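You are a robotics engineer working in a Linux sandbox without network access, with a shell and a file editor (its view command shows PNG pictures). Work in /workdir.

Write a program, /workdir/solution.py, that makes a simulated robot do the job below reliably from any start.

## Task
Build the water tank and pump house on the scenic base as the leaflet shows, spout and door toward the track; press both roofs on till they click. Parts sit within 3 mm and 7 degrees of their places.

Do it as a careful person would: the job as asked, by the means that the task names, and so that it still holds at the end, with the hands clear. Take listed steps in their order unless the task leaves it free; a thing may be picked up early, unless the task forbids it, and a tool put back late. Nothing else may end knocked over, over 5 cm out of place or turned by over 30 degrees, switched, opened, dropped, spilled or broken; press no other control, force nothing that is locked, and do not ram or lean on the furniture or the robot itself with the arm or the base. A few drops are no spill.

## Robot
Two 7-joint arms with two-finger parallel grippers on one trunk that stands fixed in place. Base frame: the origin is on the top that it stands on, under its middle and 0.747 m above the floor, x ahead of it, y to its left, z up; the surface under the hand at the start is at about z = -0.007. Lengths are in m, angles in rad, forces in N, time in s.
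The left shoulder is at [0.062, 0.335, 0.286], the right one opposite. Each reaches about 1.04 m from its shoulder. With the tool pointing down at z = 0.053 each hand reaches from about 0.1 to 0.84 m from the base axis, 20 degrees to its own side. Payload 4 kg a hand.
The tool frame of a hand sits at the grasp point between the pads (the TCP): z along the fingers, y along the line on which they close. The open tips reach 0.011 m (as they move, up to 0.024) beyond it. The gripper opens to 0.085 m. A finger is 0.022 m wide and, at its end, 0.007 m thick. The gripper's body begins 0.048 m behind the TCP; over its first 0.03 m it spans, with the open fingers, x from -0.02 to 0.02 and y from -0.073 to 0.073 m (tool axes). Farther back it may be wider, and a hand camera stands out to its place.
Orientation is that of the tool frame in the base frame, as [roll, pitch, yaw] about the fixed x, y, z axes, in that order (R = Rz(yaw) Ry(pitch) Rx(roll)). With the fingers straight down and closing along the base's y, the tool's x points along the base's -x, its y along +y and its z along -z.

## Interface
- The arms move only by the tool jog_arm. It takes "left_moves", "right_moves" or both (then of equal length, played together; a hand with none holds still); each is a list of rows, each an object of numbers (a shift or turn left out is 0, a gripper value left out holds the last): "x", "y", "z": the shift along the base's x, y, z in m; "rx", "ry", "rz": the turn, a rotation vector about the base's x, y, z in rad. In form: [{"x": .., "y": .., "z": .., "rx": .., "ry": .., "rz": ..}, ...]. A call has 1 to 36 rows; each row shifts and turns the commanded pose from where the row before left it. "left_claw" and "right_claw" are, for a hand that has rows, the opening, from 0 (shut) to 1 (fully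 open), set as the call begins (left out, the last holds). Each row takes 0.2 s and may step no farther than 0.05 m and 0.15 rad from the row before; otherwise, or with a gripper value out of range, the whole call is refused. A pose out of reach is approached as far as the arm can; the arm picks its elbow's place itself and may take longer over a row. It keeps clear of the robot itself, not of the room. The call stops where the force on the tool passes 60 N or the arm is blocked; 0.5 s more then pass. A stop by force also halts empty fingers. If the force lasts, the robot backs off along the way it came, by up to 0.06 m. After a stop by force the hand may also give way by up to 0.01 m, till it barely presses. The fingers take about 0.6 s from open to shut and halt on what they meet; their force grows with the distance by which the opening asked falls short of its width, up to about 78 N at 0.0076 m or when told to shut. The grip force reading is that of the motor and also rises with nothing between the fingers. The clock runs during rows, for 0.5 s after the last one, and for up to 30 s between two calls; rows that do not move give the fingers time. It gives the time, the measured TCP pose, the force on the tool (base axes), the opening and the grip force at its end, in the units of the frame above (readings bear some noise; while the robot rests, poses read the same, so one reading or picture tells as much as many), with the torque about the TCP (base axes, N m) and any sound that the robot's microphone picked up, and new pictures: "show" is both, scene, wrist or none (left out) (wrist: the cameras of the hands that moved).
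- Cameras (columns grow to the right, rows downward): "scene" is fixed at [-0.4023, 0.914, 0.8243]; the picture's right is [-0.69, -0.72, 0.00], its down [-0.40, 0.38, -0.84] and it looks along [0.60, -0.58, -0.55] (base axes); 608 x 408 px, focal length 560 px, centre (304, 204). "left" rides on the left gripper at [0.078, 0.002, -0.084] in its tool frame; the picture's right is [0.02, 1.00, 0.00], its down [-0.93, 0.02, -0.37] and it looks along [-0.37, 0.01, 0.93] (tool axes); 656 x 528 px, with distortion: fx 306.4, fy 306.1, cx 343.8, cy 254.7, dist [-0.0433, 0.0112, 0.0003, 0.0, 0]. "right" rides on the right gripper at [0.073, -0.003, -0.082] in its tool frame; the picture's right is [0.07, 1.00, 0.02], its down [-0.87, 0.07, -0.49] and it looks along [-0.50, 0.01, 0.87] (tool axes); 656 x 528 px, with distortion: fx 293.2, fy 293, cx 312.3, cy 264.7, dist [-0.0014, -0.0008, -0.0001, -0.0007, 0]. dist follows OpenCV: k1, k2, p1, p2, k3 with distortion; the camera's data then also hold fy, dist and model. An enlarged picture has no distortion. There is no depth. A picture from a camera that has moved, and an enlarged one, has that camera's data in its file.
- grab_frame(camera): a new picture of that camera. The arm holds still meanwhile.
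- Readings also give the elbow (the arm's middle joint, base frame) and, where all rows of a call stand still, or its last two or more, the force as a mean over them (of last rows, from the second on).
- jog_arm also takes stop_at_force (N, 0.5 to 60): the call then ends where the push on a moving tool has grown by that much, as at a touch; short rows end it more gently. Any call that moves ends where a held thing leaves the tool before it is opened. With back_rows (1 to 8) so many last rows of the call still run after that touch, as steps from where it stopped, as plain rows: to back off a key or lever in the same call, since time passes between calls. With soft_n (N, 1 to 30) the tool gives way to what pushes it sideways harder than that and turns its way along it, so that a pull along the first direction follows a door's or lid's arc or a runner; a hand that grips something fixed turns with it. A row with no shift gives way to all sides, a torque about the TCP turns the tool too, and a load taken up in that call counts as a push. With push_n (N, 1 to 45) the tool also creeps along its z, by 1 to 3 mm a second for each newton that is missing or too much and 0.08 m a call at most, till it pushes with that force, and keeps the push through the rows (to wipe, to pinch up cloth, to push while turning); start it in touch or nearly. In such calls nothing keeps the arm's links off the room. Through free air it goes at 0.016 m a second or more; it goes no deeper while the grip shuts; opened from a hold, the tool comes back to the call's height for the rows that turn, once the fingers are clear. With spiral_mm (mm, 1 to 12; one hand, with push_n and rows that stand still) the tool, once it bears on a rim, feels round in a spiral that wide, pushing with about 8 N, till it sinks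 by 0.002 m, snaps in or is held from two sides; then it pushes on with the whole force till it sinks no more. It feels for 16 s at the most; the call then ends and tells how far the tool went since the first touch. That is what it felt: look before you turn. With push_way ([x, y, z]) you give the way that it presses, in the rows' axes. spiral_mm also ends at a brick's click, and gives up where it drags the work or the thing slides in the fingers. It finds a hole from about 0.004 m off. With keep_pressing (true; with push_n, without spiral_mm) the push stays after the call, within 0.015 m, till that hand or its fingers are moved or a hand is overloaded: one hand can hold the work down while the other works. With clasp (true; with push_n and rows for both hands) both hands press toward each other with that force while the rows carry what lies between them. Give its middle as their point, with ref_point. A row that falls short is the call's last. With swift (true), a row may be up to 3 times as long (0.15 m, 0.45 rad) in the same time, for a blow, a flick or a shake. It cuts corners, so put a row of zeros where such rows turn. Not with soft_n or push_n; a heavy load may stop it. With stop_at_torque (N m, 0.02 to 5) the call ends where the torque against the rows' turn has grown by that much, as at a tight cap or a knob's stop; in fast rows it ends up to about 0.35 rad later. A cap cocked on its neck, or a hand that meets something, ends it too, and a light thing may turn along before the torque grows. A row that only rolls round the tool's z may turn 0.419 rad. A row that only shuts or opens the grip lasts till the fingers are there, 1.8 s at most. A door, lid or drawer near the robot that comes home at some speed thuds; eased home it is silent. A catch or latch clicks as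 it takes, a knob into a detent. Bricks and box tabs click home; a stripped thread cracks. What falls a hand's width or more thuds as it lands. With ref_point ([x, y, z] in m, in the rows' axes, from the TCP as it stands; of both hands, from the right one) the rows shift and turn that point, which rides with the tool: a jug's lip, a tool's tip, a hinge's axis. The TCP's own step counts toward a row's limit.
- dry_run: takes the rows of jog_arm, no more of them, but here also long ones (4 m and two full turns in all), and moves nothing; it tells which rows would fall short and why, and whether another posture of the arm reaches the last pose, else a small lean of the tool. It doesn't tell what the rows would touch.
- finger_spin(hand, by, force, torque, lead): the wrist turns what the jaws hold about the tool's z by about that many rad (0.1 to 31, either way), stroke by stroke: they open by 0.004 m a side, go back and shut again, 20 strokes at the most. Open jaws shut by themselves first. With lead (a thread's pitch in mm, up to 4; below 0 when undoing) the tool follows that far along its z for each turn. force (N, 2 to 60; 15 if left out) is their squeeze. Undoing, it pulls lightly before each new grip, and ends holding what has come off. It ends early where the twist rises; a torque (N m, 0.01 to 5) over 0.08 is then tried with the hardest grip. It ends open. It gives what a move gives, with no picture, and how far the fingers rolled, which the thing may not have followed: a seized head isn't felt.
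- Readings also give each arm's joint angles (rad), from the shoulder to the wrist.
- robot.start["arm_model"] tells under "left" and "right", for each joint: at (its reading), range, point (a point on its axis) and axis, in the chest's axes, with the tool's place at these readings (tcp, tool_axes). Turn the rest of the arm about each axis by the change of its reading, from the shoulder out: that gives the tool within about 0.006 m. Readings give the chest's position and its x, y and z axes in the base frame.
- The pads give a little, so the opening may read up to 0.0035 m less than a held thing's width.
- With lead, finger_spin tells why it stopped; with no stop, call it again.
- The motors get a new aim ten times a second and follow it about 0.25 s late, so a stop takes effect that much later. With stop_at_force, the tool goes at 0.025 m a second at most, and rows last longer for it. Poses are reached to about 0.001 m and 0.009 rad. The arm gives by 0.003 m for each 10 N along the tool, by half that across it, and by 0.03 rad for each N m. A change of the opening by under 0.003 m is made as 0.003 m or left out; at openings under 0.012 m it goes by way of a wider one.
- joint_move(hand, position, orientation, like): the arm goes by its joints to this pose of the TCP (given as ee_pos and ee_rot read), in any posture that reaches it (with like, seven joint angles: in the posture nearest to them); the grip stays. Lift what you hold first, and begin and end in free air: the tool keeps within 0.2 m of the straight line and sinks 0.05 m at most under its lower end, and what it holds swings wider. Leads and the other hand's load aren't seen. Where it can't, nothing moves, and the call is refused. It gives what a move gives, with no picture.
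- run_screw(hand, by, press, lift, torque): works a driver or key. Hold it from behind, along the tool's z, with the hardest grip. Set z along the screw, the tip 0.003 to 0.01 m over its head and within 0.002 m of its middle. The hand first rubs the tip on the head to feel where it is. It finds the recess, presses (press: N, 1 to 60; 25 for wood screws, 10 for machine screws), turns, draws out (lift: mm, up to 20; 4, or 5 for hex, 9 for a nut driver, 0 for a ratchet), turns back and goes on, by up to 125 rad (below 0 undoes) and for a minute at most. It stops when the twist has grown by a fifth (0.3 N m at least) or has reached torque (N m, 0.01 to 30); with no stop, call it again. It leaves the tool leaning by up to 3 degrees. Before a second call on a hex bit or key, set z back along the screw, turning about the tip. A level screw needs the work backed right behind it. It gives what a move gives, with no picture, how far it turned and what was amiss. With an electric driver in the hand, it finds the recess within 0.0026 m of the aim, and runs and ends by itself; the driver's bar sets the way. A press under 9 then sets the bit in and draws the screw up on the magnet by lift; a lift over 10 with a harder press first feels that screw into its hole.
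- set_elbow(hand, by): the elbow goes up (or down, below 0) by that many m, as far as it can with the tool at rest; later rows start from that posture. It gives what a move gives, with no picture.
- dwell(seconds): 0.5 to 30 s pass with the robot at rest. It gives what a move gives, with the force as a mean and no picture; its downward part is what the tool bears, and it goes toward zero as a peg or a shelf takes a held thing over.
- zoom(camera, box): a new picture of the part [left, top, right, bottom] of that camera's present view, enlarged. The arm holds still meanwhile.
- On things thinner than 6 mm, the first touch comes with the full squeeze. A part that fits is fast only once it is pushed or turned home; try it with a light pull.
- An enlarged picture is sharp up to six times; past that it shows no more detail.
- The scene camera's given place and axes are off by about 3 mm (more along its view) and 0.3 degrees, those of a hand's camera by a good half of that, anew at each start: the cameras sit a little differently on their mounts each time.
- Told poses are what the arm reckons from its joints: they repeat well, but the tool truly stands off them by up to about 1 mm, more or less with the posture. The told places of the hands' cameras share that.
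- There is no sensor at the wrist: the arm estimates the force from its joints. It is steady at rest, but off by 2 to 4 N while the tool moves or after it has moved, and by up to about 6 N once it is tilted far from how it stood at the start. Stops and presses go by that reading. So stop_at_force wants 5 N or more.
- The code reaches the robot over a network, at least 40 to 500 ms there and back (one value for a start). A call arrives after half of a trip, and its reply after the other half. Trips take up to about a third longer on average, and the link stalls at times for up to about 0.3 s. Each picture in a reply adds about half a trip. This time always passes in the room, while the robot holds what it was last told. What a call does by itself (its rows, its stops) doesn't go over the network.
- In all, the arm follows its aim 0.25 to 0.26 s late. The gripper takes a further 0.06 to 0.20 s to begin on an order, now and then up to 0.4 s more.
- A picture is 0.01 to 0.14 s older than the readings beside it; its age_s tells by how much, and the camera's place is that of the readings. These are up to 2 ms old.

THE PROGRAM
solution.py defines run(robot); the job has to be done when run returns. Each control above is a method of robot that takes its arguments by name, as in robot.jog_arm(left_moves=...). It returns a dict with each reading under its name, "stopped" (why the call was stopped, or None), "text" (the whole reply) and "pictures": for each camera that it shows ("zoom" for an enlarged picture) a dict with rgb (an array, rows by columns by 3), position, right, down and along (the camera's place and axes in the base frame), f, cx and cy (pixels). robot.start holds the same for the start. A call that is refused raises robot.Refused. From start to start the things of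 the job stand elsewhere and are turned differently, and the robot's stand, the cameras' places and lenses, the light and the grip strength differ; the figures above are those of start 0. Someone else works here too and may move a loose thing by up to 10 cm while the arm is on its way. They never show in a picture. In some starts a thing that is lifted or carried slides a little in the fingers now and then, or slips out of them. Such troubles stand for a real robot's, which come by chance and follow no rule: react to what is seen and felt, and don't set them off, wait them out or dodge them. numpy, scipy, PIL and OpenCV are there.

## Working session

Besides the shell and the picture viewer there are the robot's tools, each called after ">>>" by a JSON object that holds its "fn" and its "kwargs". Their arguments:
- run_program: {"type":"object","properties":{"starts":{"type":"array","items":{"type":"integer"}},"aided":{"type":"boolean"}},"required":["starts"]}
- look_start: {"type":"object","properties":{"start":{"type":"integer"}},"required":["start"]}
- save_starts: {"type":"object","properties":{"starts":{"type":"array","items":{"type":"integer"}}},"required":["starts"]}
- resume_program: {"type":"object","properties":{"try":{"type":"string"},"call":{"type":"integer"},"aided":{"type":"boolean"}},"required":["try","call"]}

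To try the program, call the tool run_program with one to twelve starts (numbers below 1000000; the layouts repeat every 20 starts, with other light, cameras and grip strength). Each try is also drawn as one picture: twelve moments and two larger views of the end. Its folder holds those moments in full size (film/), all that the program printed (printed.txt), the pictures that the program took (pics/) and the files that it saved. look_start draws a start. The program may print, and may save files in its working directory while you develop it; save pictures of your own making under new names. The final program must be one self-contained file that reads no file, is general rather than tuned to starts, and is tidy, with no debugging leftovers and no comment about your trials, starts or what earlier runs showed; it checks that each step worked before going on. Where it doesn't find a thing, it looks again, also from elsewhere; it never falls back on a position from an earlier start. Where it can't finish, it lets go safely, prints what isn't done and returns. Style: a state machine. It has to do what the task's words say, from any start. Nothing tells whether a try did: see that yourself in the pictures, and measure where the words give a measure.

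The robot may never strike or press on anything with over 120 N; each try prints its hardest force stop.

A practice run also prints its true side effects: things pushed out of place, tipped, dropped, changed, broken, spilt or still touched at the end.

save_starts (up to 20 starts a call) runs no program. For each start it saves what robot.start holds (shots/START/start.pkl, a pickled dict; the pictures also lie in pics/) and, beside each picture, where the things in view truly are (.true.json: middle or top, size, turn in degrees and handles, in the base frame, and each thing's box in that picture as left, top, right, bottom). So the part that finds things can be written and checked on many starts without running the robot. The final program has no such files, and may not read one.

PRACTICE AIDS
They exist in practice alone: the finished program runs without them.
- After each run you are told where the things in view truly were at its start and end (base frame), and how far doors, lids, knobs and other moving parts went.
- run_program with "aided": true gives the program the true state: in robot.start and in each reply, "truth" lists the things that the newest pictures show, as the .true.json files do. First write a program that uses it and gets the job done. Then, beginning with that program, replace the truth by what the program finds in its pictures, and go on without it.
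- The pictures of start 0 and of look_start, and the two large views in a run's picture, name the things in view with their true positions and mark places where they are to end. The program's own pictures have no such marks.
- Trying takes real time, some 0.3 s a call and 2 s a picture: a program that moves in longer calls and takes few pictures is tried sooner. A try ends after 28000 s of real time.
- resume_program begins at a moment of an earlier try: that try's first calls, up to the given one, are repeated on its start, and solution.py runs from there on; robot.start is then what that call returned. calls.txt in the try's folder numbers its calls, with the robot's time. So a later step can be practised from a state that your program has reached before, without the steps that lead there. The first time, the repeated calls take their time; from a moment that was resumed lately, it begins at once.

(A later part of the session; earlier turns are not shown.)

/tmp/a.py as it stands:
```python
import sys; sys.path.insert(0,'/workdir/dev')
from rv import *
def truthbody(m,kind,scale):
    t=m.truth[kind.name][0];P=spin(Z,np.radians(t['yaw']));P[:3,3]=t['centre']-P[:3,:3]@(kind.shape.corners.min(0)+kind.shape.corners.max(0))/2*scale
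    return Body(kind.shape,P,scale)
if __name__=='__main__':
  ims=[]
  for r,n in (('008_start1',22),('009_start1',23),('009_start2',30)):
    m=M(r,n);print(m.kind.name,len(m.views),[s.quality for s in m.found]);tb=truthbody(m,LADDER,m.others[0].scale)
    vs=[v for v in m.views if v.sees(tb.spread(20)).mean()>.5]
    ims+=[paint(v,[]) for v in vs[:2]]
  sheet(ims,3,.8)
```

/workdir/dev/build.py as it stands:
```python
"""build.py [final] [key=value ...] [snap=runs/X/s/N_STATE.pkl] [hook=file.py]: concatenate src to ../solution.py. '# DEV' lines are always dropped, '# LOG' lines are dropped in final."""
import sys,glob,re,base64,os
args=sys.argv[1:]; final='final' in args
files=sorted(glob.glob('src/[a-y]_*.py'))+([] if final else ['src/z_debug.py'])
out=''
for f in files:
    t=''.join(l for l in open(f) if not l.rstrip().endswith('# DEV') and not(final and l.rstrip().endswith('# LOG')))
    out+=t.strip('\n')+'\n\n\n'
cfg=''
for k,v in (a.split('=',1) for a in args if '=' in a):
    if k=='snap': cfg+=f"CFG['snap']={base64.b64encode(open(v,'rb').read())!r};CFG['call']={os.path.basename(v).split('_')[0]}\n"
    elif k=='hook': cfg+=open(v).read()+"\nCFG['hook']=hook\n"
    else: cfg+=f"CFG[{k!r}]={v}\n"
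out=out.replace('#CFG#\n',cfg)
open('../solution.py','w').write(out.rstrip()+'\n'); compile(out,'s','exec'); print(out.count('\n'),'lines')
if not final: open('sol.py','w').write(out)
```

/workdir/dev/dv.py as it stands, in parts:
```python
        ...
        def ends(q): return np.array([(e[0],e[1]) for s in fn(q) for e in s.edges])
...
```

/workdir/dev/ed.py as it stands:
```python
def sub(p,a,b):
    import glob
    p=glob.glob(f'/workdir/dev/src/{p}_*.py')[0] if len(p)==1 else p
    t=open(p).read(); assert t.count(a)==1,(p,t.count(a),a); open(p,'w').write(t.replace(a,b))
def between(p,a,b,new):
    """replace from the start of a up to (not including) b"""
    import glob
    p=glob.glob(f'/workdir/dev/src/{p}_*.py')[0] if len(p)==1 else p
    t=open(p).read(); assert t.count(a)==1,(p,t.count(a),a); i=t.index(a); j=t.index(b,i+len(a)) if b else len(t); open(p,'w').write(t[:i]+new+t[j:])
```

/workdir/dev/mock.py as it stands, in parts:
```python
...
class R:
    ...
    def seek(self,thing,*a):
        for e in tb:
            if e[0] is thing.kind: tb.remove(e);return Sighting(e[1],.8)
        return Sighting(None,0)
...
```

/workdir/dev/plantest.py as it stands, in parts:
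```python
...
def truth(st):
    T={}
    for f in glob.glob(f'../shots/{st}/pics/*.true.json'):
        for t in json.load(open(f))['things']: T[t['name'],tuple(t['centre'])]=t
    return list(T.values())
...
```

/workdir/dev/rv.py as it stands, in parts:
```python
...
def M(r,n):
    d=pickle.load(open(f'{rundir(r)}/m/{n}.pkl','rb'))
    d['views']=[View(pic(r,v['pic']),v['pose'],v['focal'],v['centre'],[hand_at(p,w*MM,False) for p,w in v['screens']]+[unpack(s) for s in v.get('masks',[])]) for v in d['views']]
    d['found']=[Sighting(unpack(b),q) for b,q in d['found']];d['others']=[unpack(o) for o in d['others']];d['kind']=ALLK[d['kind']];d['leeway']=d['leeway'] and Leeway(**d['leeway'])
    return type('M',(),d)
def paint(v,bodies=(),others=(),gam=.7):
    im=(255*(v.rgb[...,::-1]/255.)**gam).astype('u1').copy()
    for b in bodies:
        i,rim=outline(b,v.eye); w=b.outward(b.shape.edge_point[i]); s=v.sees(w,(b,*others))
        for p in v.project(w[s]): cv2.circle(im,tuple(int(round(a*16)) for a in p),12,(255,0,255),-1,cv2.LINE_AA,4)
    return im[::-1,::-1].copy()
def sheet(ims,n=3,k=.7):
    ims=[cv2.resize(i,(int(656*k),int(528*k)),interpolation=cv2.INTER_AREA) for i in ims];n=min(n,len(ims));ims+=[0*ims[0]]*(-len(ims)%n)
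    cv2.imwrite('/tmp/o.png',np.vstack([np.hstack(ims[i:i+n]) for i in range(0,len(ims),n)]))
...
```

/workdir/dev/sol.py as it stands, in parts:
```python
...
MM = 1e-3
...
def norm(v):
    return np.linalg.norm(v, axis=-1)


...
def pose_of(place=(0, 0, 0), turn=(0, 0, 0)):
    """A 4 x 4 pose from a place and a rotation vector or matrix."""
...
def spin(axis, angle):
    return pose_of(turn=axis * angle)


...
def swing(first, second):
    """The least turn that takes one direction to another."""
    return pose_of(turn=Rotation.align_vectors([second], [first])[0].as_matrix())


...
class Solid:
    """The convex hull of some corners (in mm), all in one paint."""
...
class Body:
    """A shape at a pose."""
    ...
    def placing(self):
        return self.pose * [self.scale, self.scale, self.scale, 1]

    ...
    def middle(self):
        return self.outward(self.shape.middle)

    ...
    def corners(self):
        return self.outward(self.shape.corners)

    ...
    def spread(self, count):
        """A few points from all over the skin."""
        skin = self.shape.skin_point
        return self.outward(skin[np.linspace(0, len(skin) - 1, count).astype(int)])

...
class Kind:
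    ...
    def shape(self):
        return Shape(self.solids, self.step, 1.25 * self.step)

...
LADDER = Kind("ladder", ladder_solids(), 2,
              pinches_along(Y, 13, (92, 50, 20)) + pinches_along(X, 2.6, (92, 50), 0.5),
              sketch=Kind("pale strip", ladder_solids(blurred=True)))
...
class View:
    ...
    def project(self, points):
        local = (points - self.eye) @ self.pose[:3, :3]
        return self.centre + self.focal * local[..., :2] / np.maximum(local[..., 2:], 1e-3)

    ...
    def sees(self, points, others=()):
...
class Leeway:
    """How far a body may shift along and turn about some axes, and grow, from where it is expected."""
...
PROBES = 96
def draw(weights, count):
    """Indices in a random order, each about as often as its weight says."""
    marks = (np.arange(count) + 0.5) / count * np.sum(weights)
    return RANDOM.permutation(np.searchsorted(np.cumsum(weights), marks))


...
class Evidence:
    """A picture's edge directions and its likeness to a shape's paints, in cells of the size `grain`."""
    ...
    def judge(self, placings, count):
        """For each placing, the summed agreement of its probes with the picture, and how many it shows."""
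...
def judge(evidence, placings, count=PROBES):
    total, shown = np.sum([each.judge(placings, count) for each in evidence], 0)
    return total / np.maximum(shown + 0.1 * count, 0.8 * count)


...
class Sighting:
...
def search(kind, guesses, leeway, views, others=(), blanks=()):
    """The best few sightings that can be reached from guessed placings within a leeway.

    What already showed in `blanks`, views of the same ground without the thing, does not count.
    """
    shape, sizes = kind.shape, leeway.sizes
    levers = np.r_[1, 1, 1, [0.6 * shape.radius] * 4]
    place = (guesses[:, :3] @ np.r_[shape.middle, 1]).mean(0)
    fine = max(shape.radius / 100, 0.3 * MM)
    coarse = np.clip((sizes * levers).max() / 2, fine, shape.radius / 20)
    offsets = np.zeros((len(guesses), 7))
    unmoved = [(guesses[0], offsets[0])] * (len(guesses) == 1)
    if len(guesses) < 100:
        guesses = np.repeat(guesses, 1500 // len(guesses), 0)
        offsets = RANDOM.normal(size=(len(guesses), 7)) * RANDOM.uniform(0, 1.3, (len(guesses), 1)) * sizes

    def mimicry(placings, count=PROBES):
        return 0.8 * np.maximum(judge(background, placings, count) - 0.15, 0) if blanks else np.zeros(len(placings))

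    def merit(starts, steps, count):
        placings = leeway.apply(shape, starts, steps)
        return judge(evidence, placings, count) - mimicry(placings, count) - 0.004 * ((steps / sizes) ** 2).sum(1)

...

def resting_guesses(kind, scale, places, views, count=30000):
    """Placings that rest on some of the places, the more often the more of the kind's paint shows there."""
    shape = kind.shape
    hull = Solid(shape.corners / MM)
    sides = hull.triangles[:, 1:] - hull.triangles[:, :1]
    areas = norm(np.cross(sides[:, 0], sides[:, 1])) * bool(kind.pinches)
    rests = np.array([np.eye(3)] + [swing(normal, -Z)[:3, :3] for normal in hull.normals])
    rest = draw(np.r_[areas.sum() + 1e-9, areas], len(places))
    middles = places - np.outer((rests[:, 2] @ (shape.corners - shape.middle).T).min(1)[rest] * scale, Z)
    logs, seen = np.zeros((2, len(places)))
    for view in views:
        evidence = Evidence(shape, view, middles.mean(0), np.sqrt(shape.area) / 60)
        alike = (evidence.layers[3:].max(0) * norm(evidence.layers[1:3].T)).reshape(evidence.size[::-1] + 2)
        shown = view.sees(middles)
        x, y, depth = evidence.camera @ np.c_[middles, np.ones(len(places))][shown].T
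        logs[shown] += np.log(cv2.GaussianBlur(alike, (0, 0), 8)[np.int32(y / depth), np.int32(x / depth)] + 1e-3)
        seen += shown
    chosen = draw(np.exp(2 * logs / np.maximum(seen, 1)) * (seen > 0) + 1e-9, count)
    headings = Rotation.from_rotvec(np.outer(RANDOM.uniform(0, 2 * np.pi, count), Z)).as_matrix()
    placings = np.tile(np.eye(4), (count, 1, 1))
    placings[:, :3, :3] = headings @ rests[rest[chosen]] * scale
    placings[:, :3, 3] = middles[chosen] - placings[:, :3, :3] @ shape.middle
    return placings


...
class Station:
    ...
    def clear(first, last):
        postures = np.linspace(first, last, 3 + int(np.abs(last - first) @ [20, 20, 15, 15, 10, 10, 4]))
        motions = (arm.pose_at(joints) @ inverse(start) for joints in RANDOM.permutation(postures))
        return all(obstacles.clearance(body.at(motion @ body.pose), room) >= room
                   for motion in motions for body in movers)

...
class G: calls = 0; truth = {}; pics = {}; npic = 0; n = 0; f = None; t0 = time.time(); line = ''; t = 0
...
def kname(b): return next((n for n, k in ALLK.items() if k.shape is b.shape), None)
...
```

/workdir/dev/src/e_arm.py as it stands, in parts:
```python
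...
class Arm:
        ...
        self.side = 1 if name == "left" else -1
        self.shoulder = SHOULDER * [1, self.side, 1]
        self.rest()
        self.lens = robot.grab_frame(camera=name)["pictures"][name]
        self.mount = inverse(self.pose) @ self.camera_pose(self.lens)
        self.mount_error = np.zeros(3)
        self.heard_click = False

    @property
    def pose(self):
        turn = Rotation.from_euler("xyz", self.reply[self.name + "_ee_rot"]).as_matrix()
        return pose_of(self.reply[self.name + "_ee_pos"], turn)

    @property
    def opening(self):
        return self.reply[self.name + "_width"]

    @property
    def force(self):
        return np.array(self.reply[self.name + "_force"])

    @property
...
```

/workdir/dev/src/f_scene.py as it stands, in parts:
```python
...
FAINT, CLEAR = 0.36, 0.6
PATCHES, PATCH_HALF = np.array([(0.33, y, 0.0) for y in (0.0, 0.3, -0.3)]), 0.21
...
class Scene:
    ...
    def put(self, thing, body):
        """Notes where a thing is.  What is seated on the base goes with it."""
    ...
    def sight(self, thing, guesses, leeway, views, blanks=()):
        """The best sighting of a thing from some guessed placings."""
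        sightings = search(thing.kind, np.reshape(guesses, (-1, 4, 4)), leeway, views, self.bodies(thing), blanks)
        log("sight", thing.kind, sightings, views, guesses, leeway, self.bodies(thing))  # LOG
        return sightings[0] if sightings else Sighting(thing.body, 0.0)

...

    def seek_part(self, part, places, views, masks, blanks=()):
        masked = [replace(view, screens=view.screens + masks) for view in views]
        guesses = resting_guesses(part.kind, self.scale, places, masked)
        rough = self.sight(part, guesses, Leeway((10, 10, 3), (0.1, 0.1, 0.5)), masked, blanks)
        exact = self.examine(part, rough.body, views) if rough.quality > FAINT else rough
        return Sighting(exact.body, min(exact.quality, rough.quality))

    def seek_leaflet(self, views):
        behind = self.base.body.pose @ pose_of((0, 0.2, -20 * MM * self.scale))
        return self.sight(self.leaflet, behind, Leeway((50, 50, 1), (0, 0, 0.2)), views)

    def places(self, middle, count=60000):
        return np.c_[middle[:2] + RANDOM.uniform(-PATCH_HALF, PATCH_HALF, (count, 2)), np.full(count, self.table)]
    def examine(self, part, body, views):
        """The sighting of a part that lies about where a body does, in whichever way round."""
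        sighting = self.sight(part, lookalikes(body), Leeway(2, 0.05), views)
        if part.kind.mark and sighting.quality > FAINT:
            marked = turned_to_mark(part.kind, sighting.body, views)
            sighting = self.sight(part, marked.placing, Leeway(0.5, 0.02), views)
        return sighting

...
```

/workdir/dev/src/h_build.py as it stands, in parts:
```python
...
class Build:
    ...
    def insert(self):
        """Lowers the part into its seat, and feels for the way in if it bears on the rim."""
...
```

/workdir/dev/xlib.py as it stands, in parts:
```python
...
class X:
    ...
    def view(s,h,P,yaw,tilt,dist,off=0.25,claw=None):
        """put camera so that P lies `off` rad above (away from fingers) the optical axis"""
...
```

>>> {"fn": "run_program", "kwargs": {"starts": [1,3,4], "aided": true}}

```text
start 1: the program ran to its end; ended at 890 s after 453 calls; force stops 0; side effects: none; picture: runs/010_start1/film.png
truly, at the start (base frame, m): scenic base middle [0.366, 0.014, 0.023], turned -92.0 degrees; red pipe casing middle [0.249, 0.455, 0.021], turned 0.0 degrees; timber frame middle [0.313, 0.386, 0.027], turned 84.0 degrees; timber frame middle [0.305, 0.331, 0.027], turned 77.0 degrees; tank platform middle [0.389, 0.39, 0.007], turned 7.0 degrees; water tank middle [0.382, 0.301, 0.025], turned 12.0 degrees; white model ladder middle [0.301, 0.241, 0.05], turned -92.0 degrees; door wall middle [0.294, -0.183, 0.019], turned 69.0 degrees; two-window wall middle [0.316, -0.216, 0.019], turned 73.0 degrees; end wall middle [0.308, -0.258, 0.019], turned 166.0 degrees; end wall middle [0.302, -0.317, 0.019], turned 67.0 degrees; brick chimney middle [0.323, -0.368, 0.007], turned -98.0 degrees; round green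 roof middle [0.38, 0.216, 0.016], turned 151.0 degrees; grey gabled roof middle [0.396, -0.244, 0.014], turned 19.0 degrees; water stop leaflet middle [0.584, -0.031, 0.128], turned -96.0 degrees; pump house parts board middle [0.33, -0.245, 0.006], turned -101.0 degrees
truly, at the end (base frame, m): scenic base middle [0.366, 0.014, 0.023], turned -92.0 degrees; red pipe casing middle [0.382, 0.074, 0.04], turned -92.0 degrees; timber frame middle [0.382, 0.053, 0.04], turned -92.0 degrees; timber frame middle [0.383, 0.096, 0.04], turned -92.0 degrees; tank platform middle [0.382, 0.074, 0.067], turned -92.0 degrees; water tank middle [0.374, 0.074, 0.092], turned -90.0 degrees; white model ladder middle [0.301, 0.241, 0.05], turned -92.0 degrees; door wall middle [0.294, -0.183, 0.019], turned 69.0 degrees; two-window wall middle [0.316, -0.216, 0.019], turned 73.0 degrees; end wall middle [0.308, -0.258, 0.019], turned 166.0 degrees; end wall middle [0.302, -0.317, 0.019], turned 67.0 degrees; brick chimney middle [0.323, -0.368, 0.007], turned -98.0 degrees; round green roof middle [0.383, 0.074, 0.125], turned 114.0 degrees; grey gabled roof middle [0.396, -0.244, 0.014], turned 19.0 degrees; water tank parts board middle [0.349, 0.315, 0.003], turned -92.0 degrees; water stop leaflet middle [0.584, -0.031, 0.128], turned -96.0 degrees
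pipe casing | l c1.4 w18+12 z36 o2 t15 | miss 2.3 | short 0.1 | check q0.82 [-0.2  0.   0.1] 0.2
timber frame | l c0.2 w52+12 z38 o0 t0 | miss 2.8 | miss 0.6 | short 0.1 | check q0.68 [-0.3 -0.3  0.2] 0.1
timber frame | l c0.2 w52+12 z38 o0 t0 | miss 2.7 | miss 1.0 | short 0.1 | check q0.72 [-0.4 -0.   0. ] 0.2
tank platform | l c1.4 w55+12 z4 o0 t0 | miss 2.6 | miss 0.7 | short -0.3 | check q0.68 [ 0.1 -0.5  0.1] 0.2
water tank | l c0.2 w52+12 z29 o0 t0 | miss 4.4 | miss 1.0 | short -0.4 | check q0.83 [ 0.2 -0.1 -0.1] 0.3
round roof | l c0.1 w14+12 z19 o0 t0 | miss 4.0 | miss 0.5 | short 0.9 | press 18.0 -1.1 | check q0.68 [0.3 0.4 0.2] 1.0
inspect: the ladder is not where it seemed to be
inspect: the ladder is not where it seemed to be
inspect: the ladder is not where it seemed to be
inspect: the ladder is not where it seemed to be
debug stop 
real 992 s, cpu 173 s, 453 calls, 181 pictures

start 3: the program ran to its end; ended at 1158 s after 639 calls; force stops 0; side effects: none; picture: runs/010_start3/film.png
truly, at the start (base frame, m): scenic base middle [0.388, 0.025, 0.024], turned -78.0 degrees; red pipe casing middle [0.214, 0.413, 0.027], turned 17.0 degrees; timber frame middle [0.233, 0.39, 0.028], turned 103.0 degrees; timber frame middle [0.243, 0.34, 0.028], turned 102.0 degrees; tank platform middle [0.347, 0.444, 0.006], turned -157.0 degrees; water tank middle [0.364, 0.331, 0.026], turned 56.0 degrees; white model ladder middle [0.268, 0.226, 0.052], turned -78.0 degrees; door wall middle [0.4, -0.222, 0.019], turned -29.0 degrees; two-window wall middle [0.35, -0.224, 0.019], turned 171.0 degrees; end wall middle [0.378, -0.304, 0.019], turned 102.0 degrees; end wall middle [0.387, -0.339, 0.019], turned -125.0 degrees; brick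 chimney middle [0.477, -0.359, 0.013], turned -20.0 degrees; round green roof middle [0.362, 0.253, 0.017], turned 108.0 degrees; grey gabled roof middle [0.471, -0.204, 0.014], turned -152.0 degrees; water stop leaflet middle [0.602, 0.029, 0.128], turned -74.0 degrees; water tank parts board middle [0.296, 0.312, 0.003], turned -78.0 degrees
truly, at the end (base frame, m): scenic base middle [0.389, 0.025, 0.024], turned -78.0 degrees; red pipe casing middle [0.389, 0.089, 0.041], turned 12.0 degrees; timber frame middle [0.394, 0.068, 0.042], turned -78.0 degrees; timber frame middle [0.385, 0.111, 0.042], turned -78.0 degrees; tank platform middle [0.389, 0.089, 0.069], turned 103.0 degrees; water tank middle [0.381, 0.087, 0.095], turned -76.0 degrees; white model ladder middle [0.397, 0.052, 0.066], turned -78.0 degrees; door wall middle [0.405, -0.045, 0.033], turned 102.0 degrees; end wall middle [0.419, -0.017, 0.033], turned -168.0 degrees; end wall middle [0.429, -0.065, 0.033], turned -168.0 degrees; brick chimney middle [0.423, -0.041, 0.079], turned 11.0 degrees; round green roof middle [0.389, 0.089, 0.129], turned 76.0 degrees; grey gabled roof middle [0.424, -0.041, 0.06], turned -78.0 degrees; water tank parts board middle [0.296, 0.312, 0.003], turned -78.0 degrees; pump house parts board middle [0.413, -0.271, 0.006], turned -89.0 degrees
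pipe casing | l c3.3 w18+12 z37 o3 t30 | miss 1.0 | short 0.0 | check q0.84 [ 0.1 -0.4  0. ] 0.3
timber frame | l c3.4 w52+12 z39 o3 t30 | miss 1.0 | short 0.2 | check q0.70 [-0.5 -0.   0.1] 0.3
viewpoint: there is no clear way
timber frame | l c3.3 w52+12 z39 o3 t30 | miss 2.7 | miss 0.7 | short 0.5 | check q0.70 [-0.1  0.1  0.1] 0.2
tank platform | l c1.1 w58+12 z5 o0 t0 | miss 1.7 | short -0.1 | check q0.78 [ 0.4 -0.1  0.1] 0.4
water tank | l c0.5 w52+12 z29 o0 t0 | miss 2.4 | short -0.0 | check q0.82 [ 0.2 -0.1  0. ] 1.3
take: the round roof is no longer where it was
inspect: the round roof is not where it seemed to be
round roof | l c0.2 w14+12 z20 o0 t0 | l c0.1 w14+12 z20 o0 t0 | miss 3.2 | miss 0.7 | short -0.1 | check q0.64 [ 1.2 -2.2 -1.3] 1.2
round roof | check q0.80 [ 0.   0.2 -0.5] 0.4
inspect: the ladder is not where it seemed to be
ladder | l c1.1 w13+12 z85 o5 t0 | miss 2.1 | short 0.5 | check q0.68 [-0.2 -0.6  0.7] 0.2
door wall | r c0.2 w4+12 z24 o0 t0 | miss 0.9 | short -0.2 | check q0.73 [-0.2 -0.1 -0.3] 0.6
two-window wall | r c0.1 w4+12 z24 o0 t0 | miss 2.8 | miss 0.2 | short 0.3 | check q0.77 [ 0.2 -0.4 -0. ] 0.5
end wall | r c1.4 w4+12 z24 o0 t0 | miss 1.2 | short -0.2 | check q0.75 [ 0.3  0.2 -0. ] 1.1
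end wall | r c1.4 w4+12 z24 o0 t0 | miss 0.9 | short -0.1 | check q0.77 [0.2 0.4 0.1] 1.0
gabled roof | r c0.1 w17+12 z18 o0 t0 | miss 1.3 | short 0.5 | check q0.79 [-0.1  0.2  0.3] 0.2
chimney | r c0.0 w13+12 z11 o0 t0 | miss 3.1 | miss 0.8 | short 3.1 | spiral -0.0 | check q0.72 [-0.3  0.1  0. ] 1.0
The water tank and the pump house are built.
real 1342 s, cpu 182 s, 639 calls, 209 pictures

start 4: the program ran to its end; ended at 570 s after 285 calls; force stops 0; side effects: tower tub is still touched; picture: runs/010_start4/film.png
truly, at the start (base frame, m): scenic base middle [0.281, -0.053, 0.024], turned -93.0 degrees; red pipe casing middle [0.233, 0.234, 0.028], turned 162.0 degrees; timber frame middle [0.229, 0.317, 0.028], turned 74.0 degrees; timber frame middle [0.22, 0.289, 0.028], turned 87.0 degrees; tank platform middle [0.329, 0.325, 0.008], turned 91.0 degrees; water tank middle [0.324, 0.234, 0.026], turned 179.0 degrees; white model ladder middle [0.215, 0.17, 0.053], turned -93.0 degrees; door wall middle [0.216, -0.283, 0.02], turned -24.0 degrees; two-window wall middle [0.26, -0.287, 0.02], turned 126.0 degrees; end wall middle [0.223, -0.388, 0.02], turned 34.0 degrees; end wall middle [0.229, -0.417, 0.02], turned -146.0 degrees; brick chimney middle [0.261, -0.336, 0.013], turned 173.0 degrees; round green roof middle [0.325, 0.155, 0.017], turned -75.0 degrees; grey gabled roof middle [0.295, -0.406, 0.015], turned 32.0 degrees; water stop leaflet middle [0.506, 0.014, 0.128], turned -94.0 degrees; pump house parts board middle [0.27, -0.337, 0.006], turned -93.0 degrees
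truly, at the end (base frame, m): scenic base middle [0.281, -0.053, 0.024], turned -93.0 degrees; red pipe casing middle [0.298, 0.01, 0.042], turned 177.0 degrees; timber frame middle [0.297, -0.012, 0.042], turned -93.0 degrees; timber frame middle [0.299, 0.034, 0.042], turned 87.0 degrees; tank platform middle [0.298, 0.011, 0.07], turned 87.0 degrees; water tank middle [0.302, 0.019, 0.101], turned 146.0 degrees; white model ladder middle [0.214, 0.17, 0.053], turned -93.0 degrees; door wall middle [0.216, -0.283, 0.02], turned -24.0 degrees; two-window wall middle [0.26, -0.287, 0.02], turned 126.0 degrees; end wall middle [0.223, -0.388, 0.02], turned 34.0 degrees; end wall middle [0.229, -0.417, 0.02], turned -146.0 degrees; brick chimney middle [0.261, -0.336, 0.013], turned 173.0 degrees; round green roof middle [0.325, 0.155, 0.017], turned -75.0 degrees; grey gabled roof middle [0.295, -0.406, 0.015], turned 32.0 degrees; water stop leaflet middle [0.506, 0.014, 0.128], turned -94.0 degrees; water tank parts board middle [0.265, 0.248, 0.003], turned -93.0 degrees
pipe casing | l c1.4 w18+12 z36 o2 t15 | miss 0.9 | short 0.0 | check q0.86 [0.3 0.2 0.1] 0.1
timber frame | l c5.8 w5+12 z45 o29 t30 | miss 1.7 | short 0.0 | check q0.76 [-0.3 -0.1  0.1] 0.2
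timber frame | l c3.2 w52+12 z39 o3 t30 | miss 1.4 | short -0.1 | check q0.74 [ 0.2 -0.1  0.1] 0.2
tank platform | l c0.9 w58+12 z5 o0 t0 | miss 1.1 | short 0.6 | check q0.83 [ 0.4 -0.5  0.2] 0.4
insert: the water tank caught on the way in
insert: the water tank caught on the way in
insert: the water tank caught on the way in
insert: the water tank caught on the way in
debug stop  | l c0.1 w52+12 z29 o0 t0 | miss 1.7 | short 4.2 | spiral 3.7 | miss 2.0 | short 4.6 | spiral 4.3 | miss 2.0 | short 4.3 | spiral 3.5 | miss 2.2 | short 3.8 | spiral 3.6
real 777 s, cpu 110 s, 285 calls, 87 pictures
```

View /workdir/runs/010_start3/film.png

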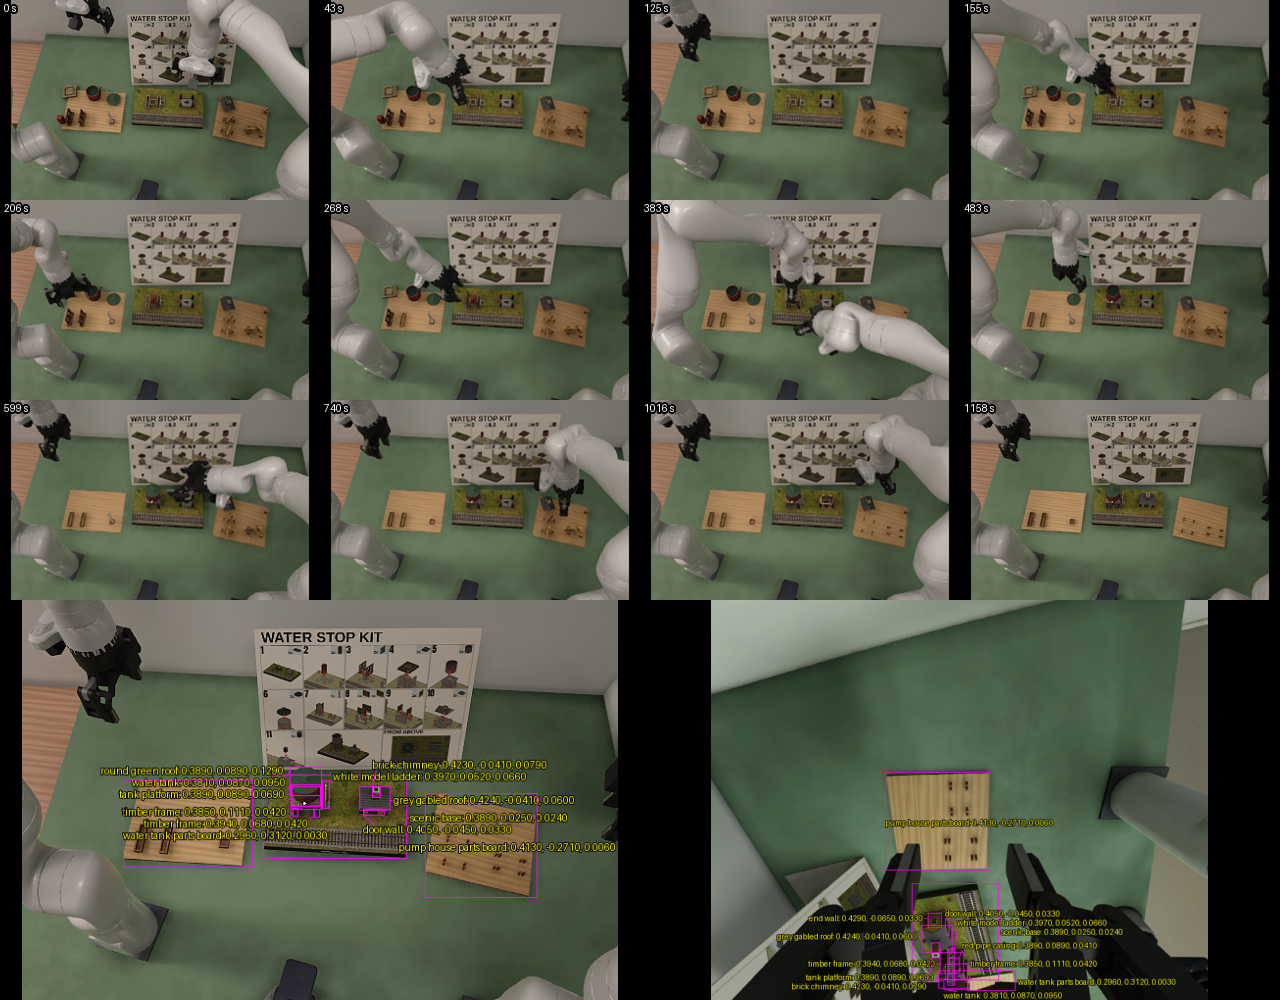

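```bash
cd /workdir/runs && grep -n "sight ladder" 010_start1/log.txt 010_start3/log.txt | cut -c10-170; grep -n "sight water tank" 010_start4/log.txt | cut -c1-170 | head -12; grep -A8 "^INSERT.*roof" 010_start3/log.txt 010_start1/log.txt -h | cut -c1-200
```

```text
1/log.txt:45:  m27 sight ladder g30000 p12+8 q=0.58 0.38 0.31  err [ 34.6 -43.  -45. ] yaw -0.3 tilt 91/0
1/log.txt:46:  m28 sight ladder g24 p12+8 q=0.26 0.25 0.25  err [ 34.8 -44.4 -41.5] yaw -1.6 tilt 96/0
1/log.txt:47:  m29 sight ladder g30000 p3+8 q=0.52 0.46 0.40  err [ 145.2 -219.2  -49. ] yaw -89.7 tilt 89/0
1/log.txt:48:  m30 sight ladder g24 p3+8 q=0.49 0.47 0.47  err [ 145.8 -220.2  -48.8] yaw 90.0 tilt 90/0
1/log.txt:49:  m31 sight ladder g30000 p3+8 q=0.34 0.28 0.20  err [ 135.1 -262.1   20. ] yaw 86.3 tilt 11/0
1/log.txt:50:  m32 sight ladder g30000 p20+8 q=0.43 0.36 0.31  err [  29.2 -362.6  -49. ] yaw 80.0 tilt 99/0
1/log.txt:51:  m33 sight ladder g24 p20+8 q=0.32 0.32 0.32  err [  29.7 -360.1  -49.2] yaw 81.9 tilt 85/0
1/log.txt:370:  m131 sight ladder g24 p98+2 q=0.31 0.31 0.31  err [ 148.5 -222.9  -56.8] yaw -89.6 tilt 88/0
1/log.txt:376:  m132 sight ladder g30000 p101+8 q=0.57 0.57 0.55  err [ 145.2 -280.3  -52.6] yaw 89.9 tilt 90/0
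1/log.txt:377:  m133 sight ladder g24 p101+8 q=0.48 0.47 0.47  err [ 145.2 -280.6  -52.4] yaw 89.8 tilt 90/0
1/log.txt:378:  m134 sight ladder g30000 p101+8 q=0.47 0.46 0.45  err [ 145.1 -204.4   16.3] yaw 85.1 tilt 3/0
1/log.txt:379:  m135 sight ladder g24 p101+8 q=0.33 0.33 0.33  err [ 146.6 -205.3   19.8] yaw 86.6 tilt 91/0
1/log.txt:382:  m136 sight ladder g30000 p109+8 q=0.42 0.42 0.40  err [ 42.8 -94.2 -50.4] yaw 85.3 tilt 91/0
1/log.txt:383:  m137 sight ladder g24 p109+8 q=0.33 0.33 0.31  err [ 42.8 -92.2 -49. ] yaw 9.5 tilt 89/0
1/log.txt:387:  m138 sight ladder g30000 p117+8 q=0.37 0.31 0.26  err [  50.3 -364.8  -47.5] yaw 1.4 tilt 93/0
1/log.txt:388:  m139 sight ladder g24 p117+8 q=0.36 0.31 0.27  err [  50.4 -360.1  -49.3] yaw 8.1 tilt 91/0
1/log.txt:393:  m140 sight ladder g24 p125+2 q=0.30 0.30 0.30  err [ 146.4 -281.   -54.2] yaw 89.8 tilt 90/0
1/log.txt:400:  m141 sight ladder g30000 p128+8 q=0.64 0.63 0.59  err [ 56.6 -90.2 -52.1] yaw -0.2 tilt 90/0
1/log.txt:401:  m142 sight ladder g24 p128+8 q=0.54 0.54 0.54  err [ 54.3 -90.2 -52.1] yaw -0.2 tilt 90/0
1/log.txt:402:  m143 sight ladder g30000 p128+8 q=0.52 0.51 0.42  err [ 137.7 -175.4   13. ] yaw 89.3 tilt 10/0
1/log.txt:403:  m144 sight ladder g24 p128+8 q=0.40 0.40 0.40  err [ 138.1 -177.4   14.4] yaw 89.9 tilt 90/0
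1/log.txt:407:  m145 sight ladder g30000 p136+8 q=0.49 0.48 0.47  err [   9.8 -581.9  -52.7] yaw -8.9 tilt 90/0
1/log.txt:408:  m146 sight ladder g24 p136+8 q=0.31 0.31 0.30  err [   9.7 -583.3  -52.3] yaw -8.9 tilt 90/0
1/log.txt:412:  m147 sight ladder g30000 p144+8 q=0.56 0.54 0.42  err [ 49.5 -93.3 -50.7] yaw 5.2 tilt 89/0
1/log.txt:413:  m148 sight ladder g24 p144+8 q=0.37 0.37 0.37  err [ 49.2 -93.7 -51.3] yaw 1.1 tilt 90/0
1/log.txt:418:  m149 sight ladder g24 p152+2 q=0.27 0.26 0.25  err [ 55.1 -91.1 -50.5] yaw -0.2 tilt 90/0
1/log.txt:424:  m150 sight ladder g30000 p155+8 q=0.51 0.49 0.36  err [ 45.4 -43.3 -48.9] yaw -0.3 tilt 89/0
1/log.txt:425:  m151 sight ladder g24 p155+8 q=0.50 0.50 0.50  err [ 44.9 -43.3 -48.7] yaw -0.3 tilt 91/0
1/log.txt:428:  m152 sight ladder g30000 p163+8 q=0.58 0.50 0.49  err [ 147.9 -194.7  -49.4] yaw -89.0 tilt 90/0
1/log.txt:429:  m153 sight ladder g24 p163+8 q=0.49 0.41 0.40  err [ 145.9 -194.3  -49.3] yaw 90.0 tilt 90/0
1/log.txt:430:  m154 sight ladder g30000 p163+8 q=0.52 0.52 0.52  err [ 143.1 -162.5   13.2] yaw 88.5 tilt 9/0
1/log.txt:431:  m155 sight ladder g24 p163+8 q=0.40 0.40 0.38  err [ 143.  -163.5   13.6] yaw 89.8 tilt 79/0
1/log.txt:435:  m156 sight ladder g30000 p171+8 q=0.51 0.50 0.49  err [   6.  -581.3  -52. ] yaw -8.9 tilt 90/0
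1/log.txt:436:  m157 sight ladder g24 p171+8 q=0.44 0.34 0.28  err [   7.3 -581.9  -57.4] yaw -9.2 tilt 90/0
1/log.txt:442:  m158 sight ladder g24 p179+2 q=0.19 0.16 0.13  err [ 46.4 -43.2 -52.9] yaw -0.2 tilt 87/0
3/log.txt:45:  m27 sight ladder g30000 p12+8 q=0.65 0.64 0.54  err [204.4 -79.6 -55. ] yaw -44.6 tilt 94/0
3/log.txt:46:  m28 sight ladder g24 p12+8 q=0.36 0.36 0.35  err [204.4 -79.  -55.5] yaw 45.5 tilt 87/0
3/log.txt:47:  m29 sight ladder g30000 p3+8 q=0.38 0.22 0.05  err [ 180.6 -336.7  -54. ] yaw -79.5 tilt 88/0
3/log.txt:48:  m30 sight ladder g24 p3+8 q=0.35 0.33 0.32  err [ 179.9 -336.8  -52.2] yaw -75.9 tilt 86/0
3/log.txt:49:  m31 sight ladder g30000 p3+8 q=0.46 0.33 0.24  err [ 184.  -110.8   18.4] yaw 89.6 tilt 8/0
3/log.txt:50:  m32 sight ladder g24 p3+8 q=0.30 0.29 0.26  err [ 183.5 -111.5   21.2] yaw -90.0 tilt 78/0
3/log.txt:51:  m33 sight ladder g30000 p20+8 q=0.53 0.48 0.48  err [ 200.5 -596.1  -52.6] yaw -10.4 tilt 93/0
3/log.txt:52:  m34 sight ladder g24 p20+8 q=0.55 0.55 0.55  err [ 198.8 -596.   -52.9] yaw -10.4 tilt 93/0
3/log.txt:381:  m130 sight ladder g24 p109+2 q=0.33 0.33 0.30  err [ 196.5 -594.4  -56.2] yaw -10.8 tilt 90/0
3/log.txt:387:  m131 sight ladder g30000 p112+8 q=0.47 0.46 0.45  err [ 124.6 -341.7  -50.7] yaw 0.4 tilt 91/0
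3/log.txt:388:  m132 sight ladder g24 p112+8 q=0.31 0.31 0.26  err [ 124.5 -340.5  -51.9] yaw -9.8 tilt 91/0
3/log.txt:392:  m133 sight ladder g30000 p120+8 q=0.59 0.58 0.55  err [144.9  -9.8  -7.5] yaw 89.4 tilt 8/0
3/log.txt:393:  m134 sight ladder g24 p120+8 q=0.60 0.60 0.60  err [144.9  -9.7  -8. ] yaw 89.5 tilt 8/0
3/log.txt:394:  m135 sight ladder g30000 p120+8 q=0.34 0.32 0.32  err [  33.3 -128.9  -21.1] yaw 88.8 tilt 86/0
3/log.txt:397:  m136 sight ladder g30000 p128+8 q=0.67 0.66 0.63  err [ 0.2 -0.5 -0.1] yaw -0.3 tilt 0/0
3/log.txt:398:  m137 sight ladder g24 p128+8 q=0.67 0.67  err [ 0.2 -0.5 -0.1] yaw -0.3 tilt 0/0
3/log.txt:403:  m138 sight ladder g24 p136+2 q=0.69 0.69 0.69  err [ 0.3 -0.6 -1.2] yaw -0.2 tilt 0/0
3/log.txt:409:  m140 sight ladder g1 p139+1 q=0.62 0.61 0.61 0.61 moved [-0.6 -0.3  0.2] [-0.2 -0.1  0.2] err [-0.3 -0.9 -1.1] yaw -0.0 tilt 0/0
3/log.txt:420:  m142 sight ladder g1 p140+2 q=0.66 0.66 0.61 0.57 moved [-0.4  1.3  0.8] [-0.3 -0.2  0.2] err [-1.  -0.4 -0.4] yaw 0.1 tilt 0/0
3/log.txt:425:  m145 sight ladder g1 p142+2 q=0.71 0.71 0.71 0.63 moved [-0.3 -0.1  0.3] [0.2 0.2 0.1] err [-0.2 -0.1  1. ] yaw -0.3 tilt 0/0
3/log.txt:438:  m148 sight ladder g1 p144+2 q=0.68 0.68 0.68 0.67 moved [-0.2 -0.6  0.7] [0.1 0.  0.1] err [-0.9 -0.5  0.9] yaw -0.4 tilt 0/0
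25:  m7 sight water tank g30000 p12+8 q=0.80 0.80 0.80  err [  6.9 -12.8  -0.3] yaw -118.0 tilt 0/0
26:  m8 sight water tank g24 p12+8 q=0.81 0.80  err [  6.9 -12.8  -0.2] yaw -118.1 tilt 0/0
27:  m9 sight water tank g1 p12+8 q=0.81 0.81 0.81 0.81 moved [-0.   0.1 -0. ] [ 0.3  0.1 -0.3] err [-0.6  0.1 -0.2] yaw 1.0 tilt 0/0
60:  m37 sight water tank g1 p30+1 q=0.87 0.87 0.87 moved [0.3 0.1 0. ] [-0.   0.  -0.2] err [-0.3  0.1 -0.2] yaw 0.8 tilt 0/0
108:  m52 sight water tank g1 p40+1 q=0.88 0.88 0.86 0.86 moved [ 0.2 -0.3 -0.1] [-0.   0.  -0.2] err [-0.1 -0.1 -0.2] yaw 0.7 tilt 0/0
200:  m76 sight water tank g1 p60+1 q=0.83 0.81 0.81 moved [-0.1 -0.4  0.3] [ 0.  -0.  -0.3] err [-0.1 -0.5  0.1] yaw 0.4 tilt 0/0
243:  m86 sight water tank g24 p68+2 q=0.85 0.85 0.81  err [-0.5  0.  -0.4] yaw 0.6 tilt 0/0
244:  m87 sight water tank g1 p68+2 q=0.78 0.78 0.78 0.78 moved [-0. -0.  0.] [0.  0.  0.1] err [ -8.3 -12.5  -0.4] yaw 117.8 tilt 0/0
252:  m91 sight water tank g1 p71+1 q=0.82 0.82 moved [ 0.5 -0.2  0.8] [-0.   0.3 -0.1] err [ -7.8 -12.7   0.5] yaw 117.7 tilt 0/0
263:  m93 sight water tank g1 p72+2 q=0.75 0.75 0.75 0.75 moved [-0.7 -0.2 -0.3] [-0.6 -0.3  0.3] err [-12.8  -7.9   0.2] yaw 118.3 tilt 1/0
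268:  m96 sight water tank g1 p74+2 q=0.70 0.70 0.70 0.70 moved [ 0.7 -0.2  0.1] [-0.1 -0.   0.4] err [-12.5  -8.4   0.2] yaw 118.2 tilt 0/0
284:  m98 sight water tank g1 p76+2 q=0.76 0.76 0.76 0.75 moved [-0.5  0.2 -0.2] [0.1 0.2 1.1] err [-12.5  -7.5   0.3] yaw 119.3 tilt 0/1
INSERT call 313 t=562 real=691 round roof
    314 jog l [ -0.1  -0.1 -10.6] stop_at_force=8.00 -> [389.8  87.8 159.2] F[-1.5 -3.4  3.2] w13.5 g26 heard: snap  {'heard': 'snap'}
  # short -0.1
PRESS call 314 t=564 real=694 round roof
RELEASE call 314 t=564 real=694 round roof
    315 jog l  left_claw=0.22 -> [389.7  87.9 159. ] F[-0.9 -3.   1.5] w18.5 g0   
    316 jog l [ 0.3 -0.9 45. ]  -> [390.1  86.8 204. ] F[-1.7 -2.6 -1.2] w18.5 g0   
CHECK call 316 t=567 real=696 round roof
    317 jog l  left_claw=0.59 -> [390.1  86.7 203.8] F[-2.  -3.1 -0.7] w50.4 g0   
--
INSERT call 589 t=1062 real=1228 gabled roof
    590 jog r [  0.1   0.5 -10. ] stop_at_force=8.00 -> [423.2 -40.9  91.4] F[ 0.4 -1.   2.7] w16.9 g24 heard: snap  {'heard': 'snap'}
  # short 0.5
PRESS call 590 t=1064 real=1232 gabled roof
RELEASE call 590 t=1064 real=1232 gabled roof
    591 jog r  right_claw=0.26 -> [423.1 -41.3  90. ] F[ 1.4 -0.6  0.7] w22.4 g0   
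    592 jog r [ 0.2 -0.  45. ]  -> [423.2 -40.6 135.7] F[ 0.6 -0.3 -1. ] w22.4 g0   
CHECK call 592 t=1067 real=1234 gabled roof
    593 jog r  right_claw=0.59 -> [423.5 -40.5 135.9] F[ 0.9 -0.1 -1.3] w50.4 g0   
--
INSERT call 295 t=585 real=707 round roof
    296 jog l [  0.1   0.4 -10.7] stop_at_force=8.00 -> [383.1  72.3 156.4] F[-0.1 -0.3  2.8] w13.2 g27   
  # short 0.9
PRESS call 296 t=588 real=710 round roof
    297 jog l [  0.   0. -25.] stop_at_force=18.00 -> [384.3  72.4 154.4] F[ 1.  -0.6  0.3] w13.2 g27 heard: snap in row 14 (left hand): the force on the tool changed by as much as was asked; the comm
  # press 18.0 -1.1
RELEASE call 297 t=591 real=715 round roof
    298 jog l  left_claw=0.22 -> [383.2  73.2 154.6] F[ 1.4 -1.1 -0.3] w18.8 g0   
    299 jog l [-0.2  0.2 45. ]  -> [383.   73.3 200.4] F[ 2.2 -1.   1.3] w18.8 g0   
```

```bash
cd /workdir/dev && cp /tmp/a.py ta.py && cat >> rv.py <<'E'
def truthbody(m,kind,scale,k=0):
    t=m.truth[kind.name][k];P=spin(Z,np.radians(t['yaw']));P[:3,3]=t['centre']-P[:3,:3]@(kind.shape.corners.min(0)+kind.shape.corners.max(0))/2*scale
    return Body(kind.shape,P,scale)
def scene_of(m):
    S=Scene()
    for o in m.others:
        t=next(t for t in S.things if t.kind.shape is o.shape and not t.body); S.put(t,o)
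    return S
def bare(m): return [replace(v,screens=[s for s in v.screens if not kname(s)]) for v in m.views]
E
rm ta.py; cat > /tmp/c.py <<'E'
import sys; sys.path.insert(0,'/workdir/dev')
from rv import *
ims=[]
for r,n in (('010_start1',27),('010_start1',136),('010_start1',147),('010_start3',27)):
    m=M(r,n);tb=truthbody(m,LADDER,m.others[0].scale)
    vs=[v for v in bare(m) if v.sees(tb.spread(20)).mean()>.5]
    print(r,n,len(vs),[round(v.sees(tb.spread(20)).mean(),1).item() for v in m.views])
    for sh in (LADDER.sketch.shape,LADDER.shape):
        print(['%.2f'%judge([Evidence(sh,v,tb.middle,g*MM) for v in m.views],tb.placing[None])[0] for g in (2.5,1.5,.85,.5)])
    for v in (vs[0],vs[-1]):
        p=v.project(tb.middle).astype(int);im=np.pad(paint(v,[])[::-1,::-1],((200,200),(200,200),(0,0)))
        ims.append(im[p[1]+100:p[1]+300,p[0]+75:p[0]+325][::-1,::-1])
m=M('010_start4',87);ims+=[paint(v,[m.found[0].body]) for v in m.views]
sheet(ims,5,.48)
E
python /tmp/c.py
```

```text
010_start1 27 5 [1.0, 1.0, 1.0, 0.2, 1.0, 0.4, 1.0, 0.0]
['0.44', '0.47', '0.48', '0.47']
['0.37', '0.43', '0.43', '0.42']
010_start1 136 7 [1.0, 1.0, 1.0, 0.0, 1.0, 1.0, 1.0, 0.7]
['0.36', '0.43', '0.47', '0.48']
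['0.23', '0.25', '0.27', '0.32']
010_start1 147 2 [0.9, 0.0, 0.0, 0.0, 1.0, 0.0, 0.5, 0.0]
['0.36', '0.46', '0.53', '0.54']
['0.29', '0.34', '0.44', '0.49']
010_start3 27 5 [1.0, 1.0, 1.0, 0.0, 1.0, 0.4, 1.0, 0.0]
['0.44', '0.49', '0.47', '0.43']
['0.39', '0.42', '0.42', '0.40']
```

View /tmp/o.png

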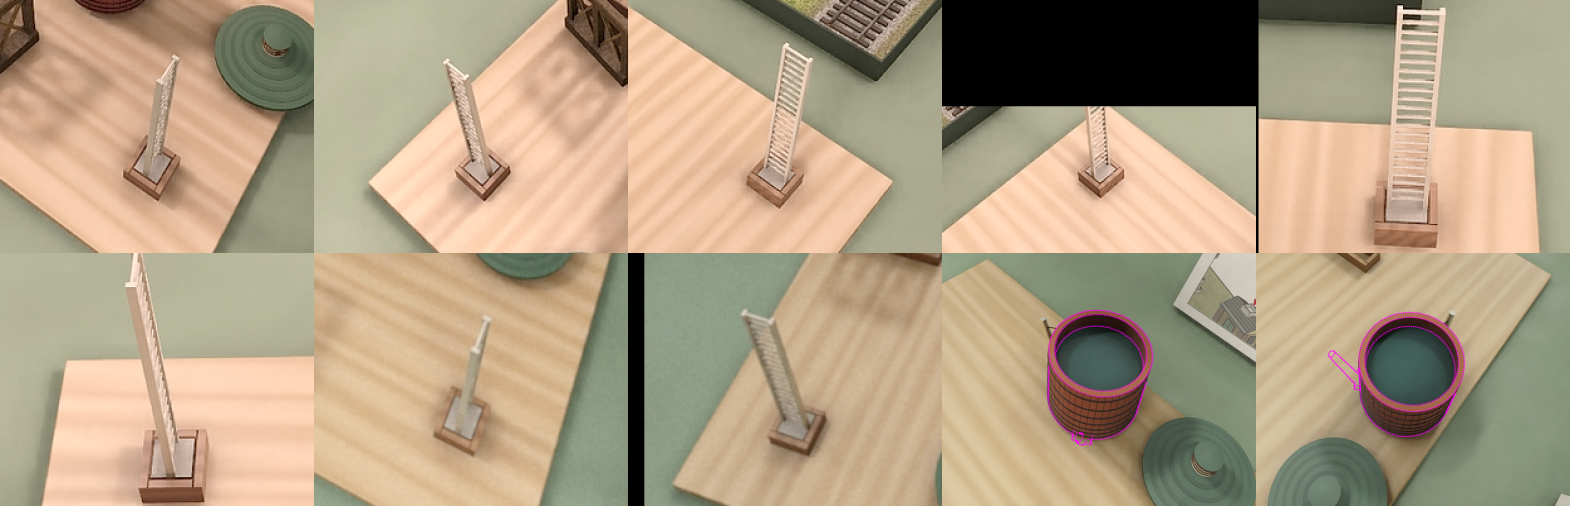

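```bash
cd /workdir/dev && python - <<'E'
from ed import *
sub('d','''    What already showed in `blanks`, views of the same ground without the thing, does not count.
''','''    What already showed in `blanks`, views of the same ground without the thing, does not count.
    Nor, for a slender thing, do lines that run on beyond its ends.
''')
between('d','    def mimicry(','    def merit(','''    def mimicry(placings, count=PROBES):
        rivals = [judge(evidence, placings @ beyond, count) for beyond in beyonds]
        rivals += [judge(background, placings, count)] if blanks else []
        return 0.8 * (np.max([np.full(len(placings), 0.15), *rivals], 0) - 0.15)

''')
sub('d','''    if len(guesses) < 100:
''','''    beyonds = [pose_of(end * shape.middle) for end in (-2, 2) if kind.slender and len(guesses) > 1]
    if len(guesses) < 100:
''')
sub('b','''    @property
    def symmetries(self):''','''    @property
    def slender(self):
        return self.shape.middle[2] > 0.95 * self.shape.radius

    @property
    def symmetries(self):''')
between('d','def resting_guesses(','    middles = places - np.outer','''def resting_guesses(kind, scale, places, views, upright=True, count=30000):
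    """Placings that rest on some of the places, the more often the more of the kind's paint shows there."""
    shape = kind.shape
    hull = Solid(shape.corners / MM)
    sides = hull.triangles[:, 1:] - hull.triangles[:, :1]
    rests = np.array([swing(-Z if upright else normal, -Z)[:3, :3] for normal in hull.normals])
    rest = draw(norm(np.cross(sides[:, 0], sides[:, 1])), len(places))
''')
between('f','    def seek_part(','    def seek_leaflet','''    def seek_part(self, part, places, views, masks, blanks=()):
        masked, sightings = [replace(view, screens=view.screens + masks) for view in views], []
        for upright in (True, False):
            guesses = resting_guesses(part.kind, self.scale, places, masked, upright)
            rough = self.sight(part, guesses, Leeway((10, 10, 3), (0.1, 0.1, 0.5)), masked, blanks)
            exact = self.examine(part, rough.body, views) if rough.quality > FAINT else rough
            sightings.append(Sighting(exact.body, min(exact.quality, rough.quality)))
            if sightings[-1].quality > CLEAR:
                break
        return max(sightings, key=lambda sighting: sighting.quality)

''')
E
python build.py; cat > /tmp/b.py <<'E'
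import sys; sys.path.insert(0,'/workdir/dev')
from rv import *
for r,n in (('008_start1',22),('009_start1',23),('009_start2',30),('010_start1',27),('010_start1',136),('010_start1',147),('010_start1',150),('010_start3',27),('010_start3',136),('010_start3',33),('010_start3',133),('010_start1',141)):
    m=M(r,n);S=scene_of(m);G.truth=m.truth;L=next(t for t in S.parts if t.kind is LADDER)
    o=[];sol.log=lambda tag,kind,ss,*a:o.append('%.2f'%ss[0].quality);res=''
    for k in range(2):
        o.clear();t=time.time();s=S.seek(L,PATCHES[{33:2,133:0,141:0}.get(n,1)],bare(m));res+=' | %s e%.0f %.0fs'%(' '.join(o),norm(s.body.middle-truthbody(m,LADDER,S.scale).middle)/MM,time.time()-t)
    print(r,n,res)
E
python /tmp/b.py
```

```text
1994 lines
008_start1 22  | 0.64 0.64 e0 6s | 0.64 0.64 e0 5s
009_start1 23  | 0.63 0.64 e0 5s | 0.63 0.64 e0 6s
009_start2 30  | 0.65 0.59 0.64 0.59 e3 10s | 0.65 0.59 0.64 0.60 e3 10s
010_start1 27  | 0.62 0.62 e2 5s | 0.62 0.62 e2 5s
010_start1 136  | 0.45 0.30 0.41 0.35 e213 8s | 0.48 0.42 0.38 0.31 e238 7s
010_start1 147  | 0.67 0.67 e0 4s | 0.67 0.67 e0 4s
010_start1 150  | 0.63 0.63 e2 5s | 0.63 0.63 e2 5s
010_start3 27  | 0.58 0.60 0.59 0.37 e2 8s | 0.58 0.60 0.68 0.32 e2 8s
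010_start3 136  | 0.64 0.63 e1 4s | 0.63 0.63 e1 4s
010_start3 33  | 0.32 0.45 0.47 e628 7s | 0.28 0.47 0.50 e622 7s
010_start3 133  | 0.57 0.57 0.56 0.45 e493 6s | 0.57 0.54 0.56 0.49 e484 6s
010_start1 141  | 0.61 0.39 0.56 0.52 e112 7s | 0.64 0.42 0.55 0.50 e146 7s
```

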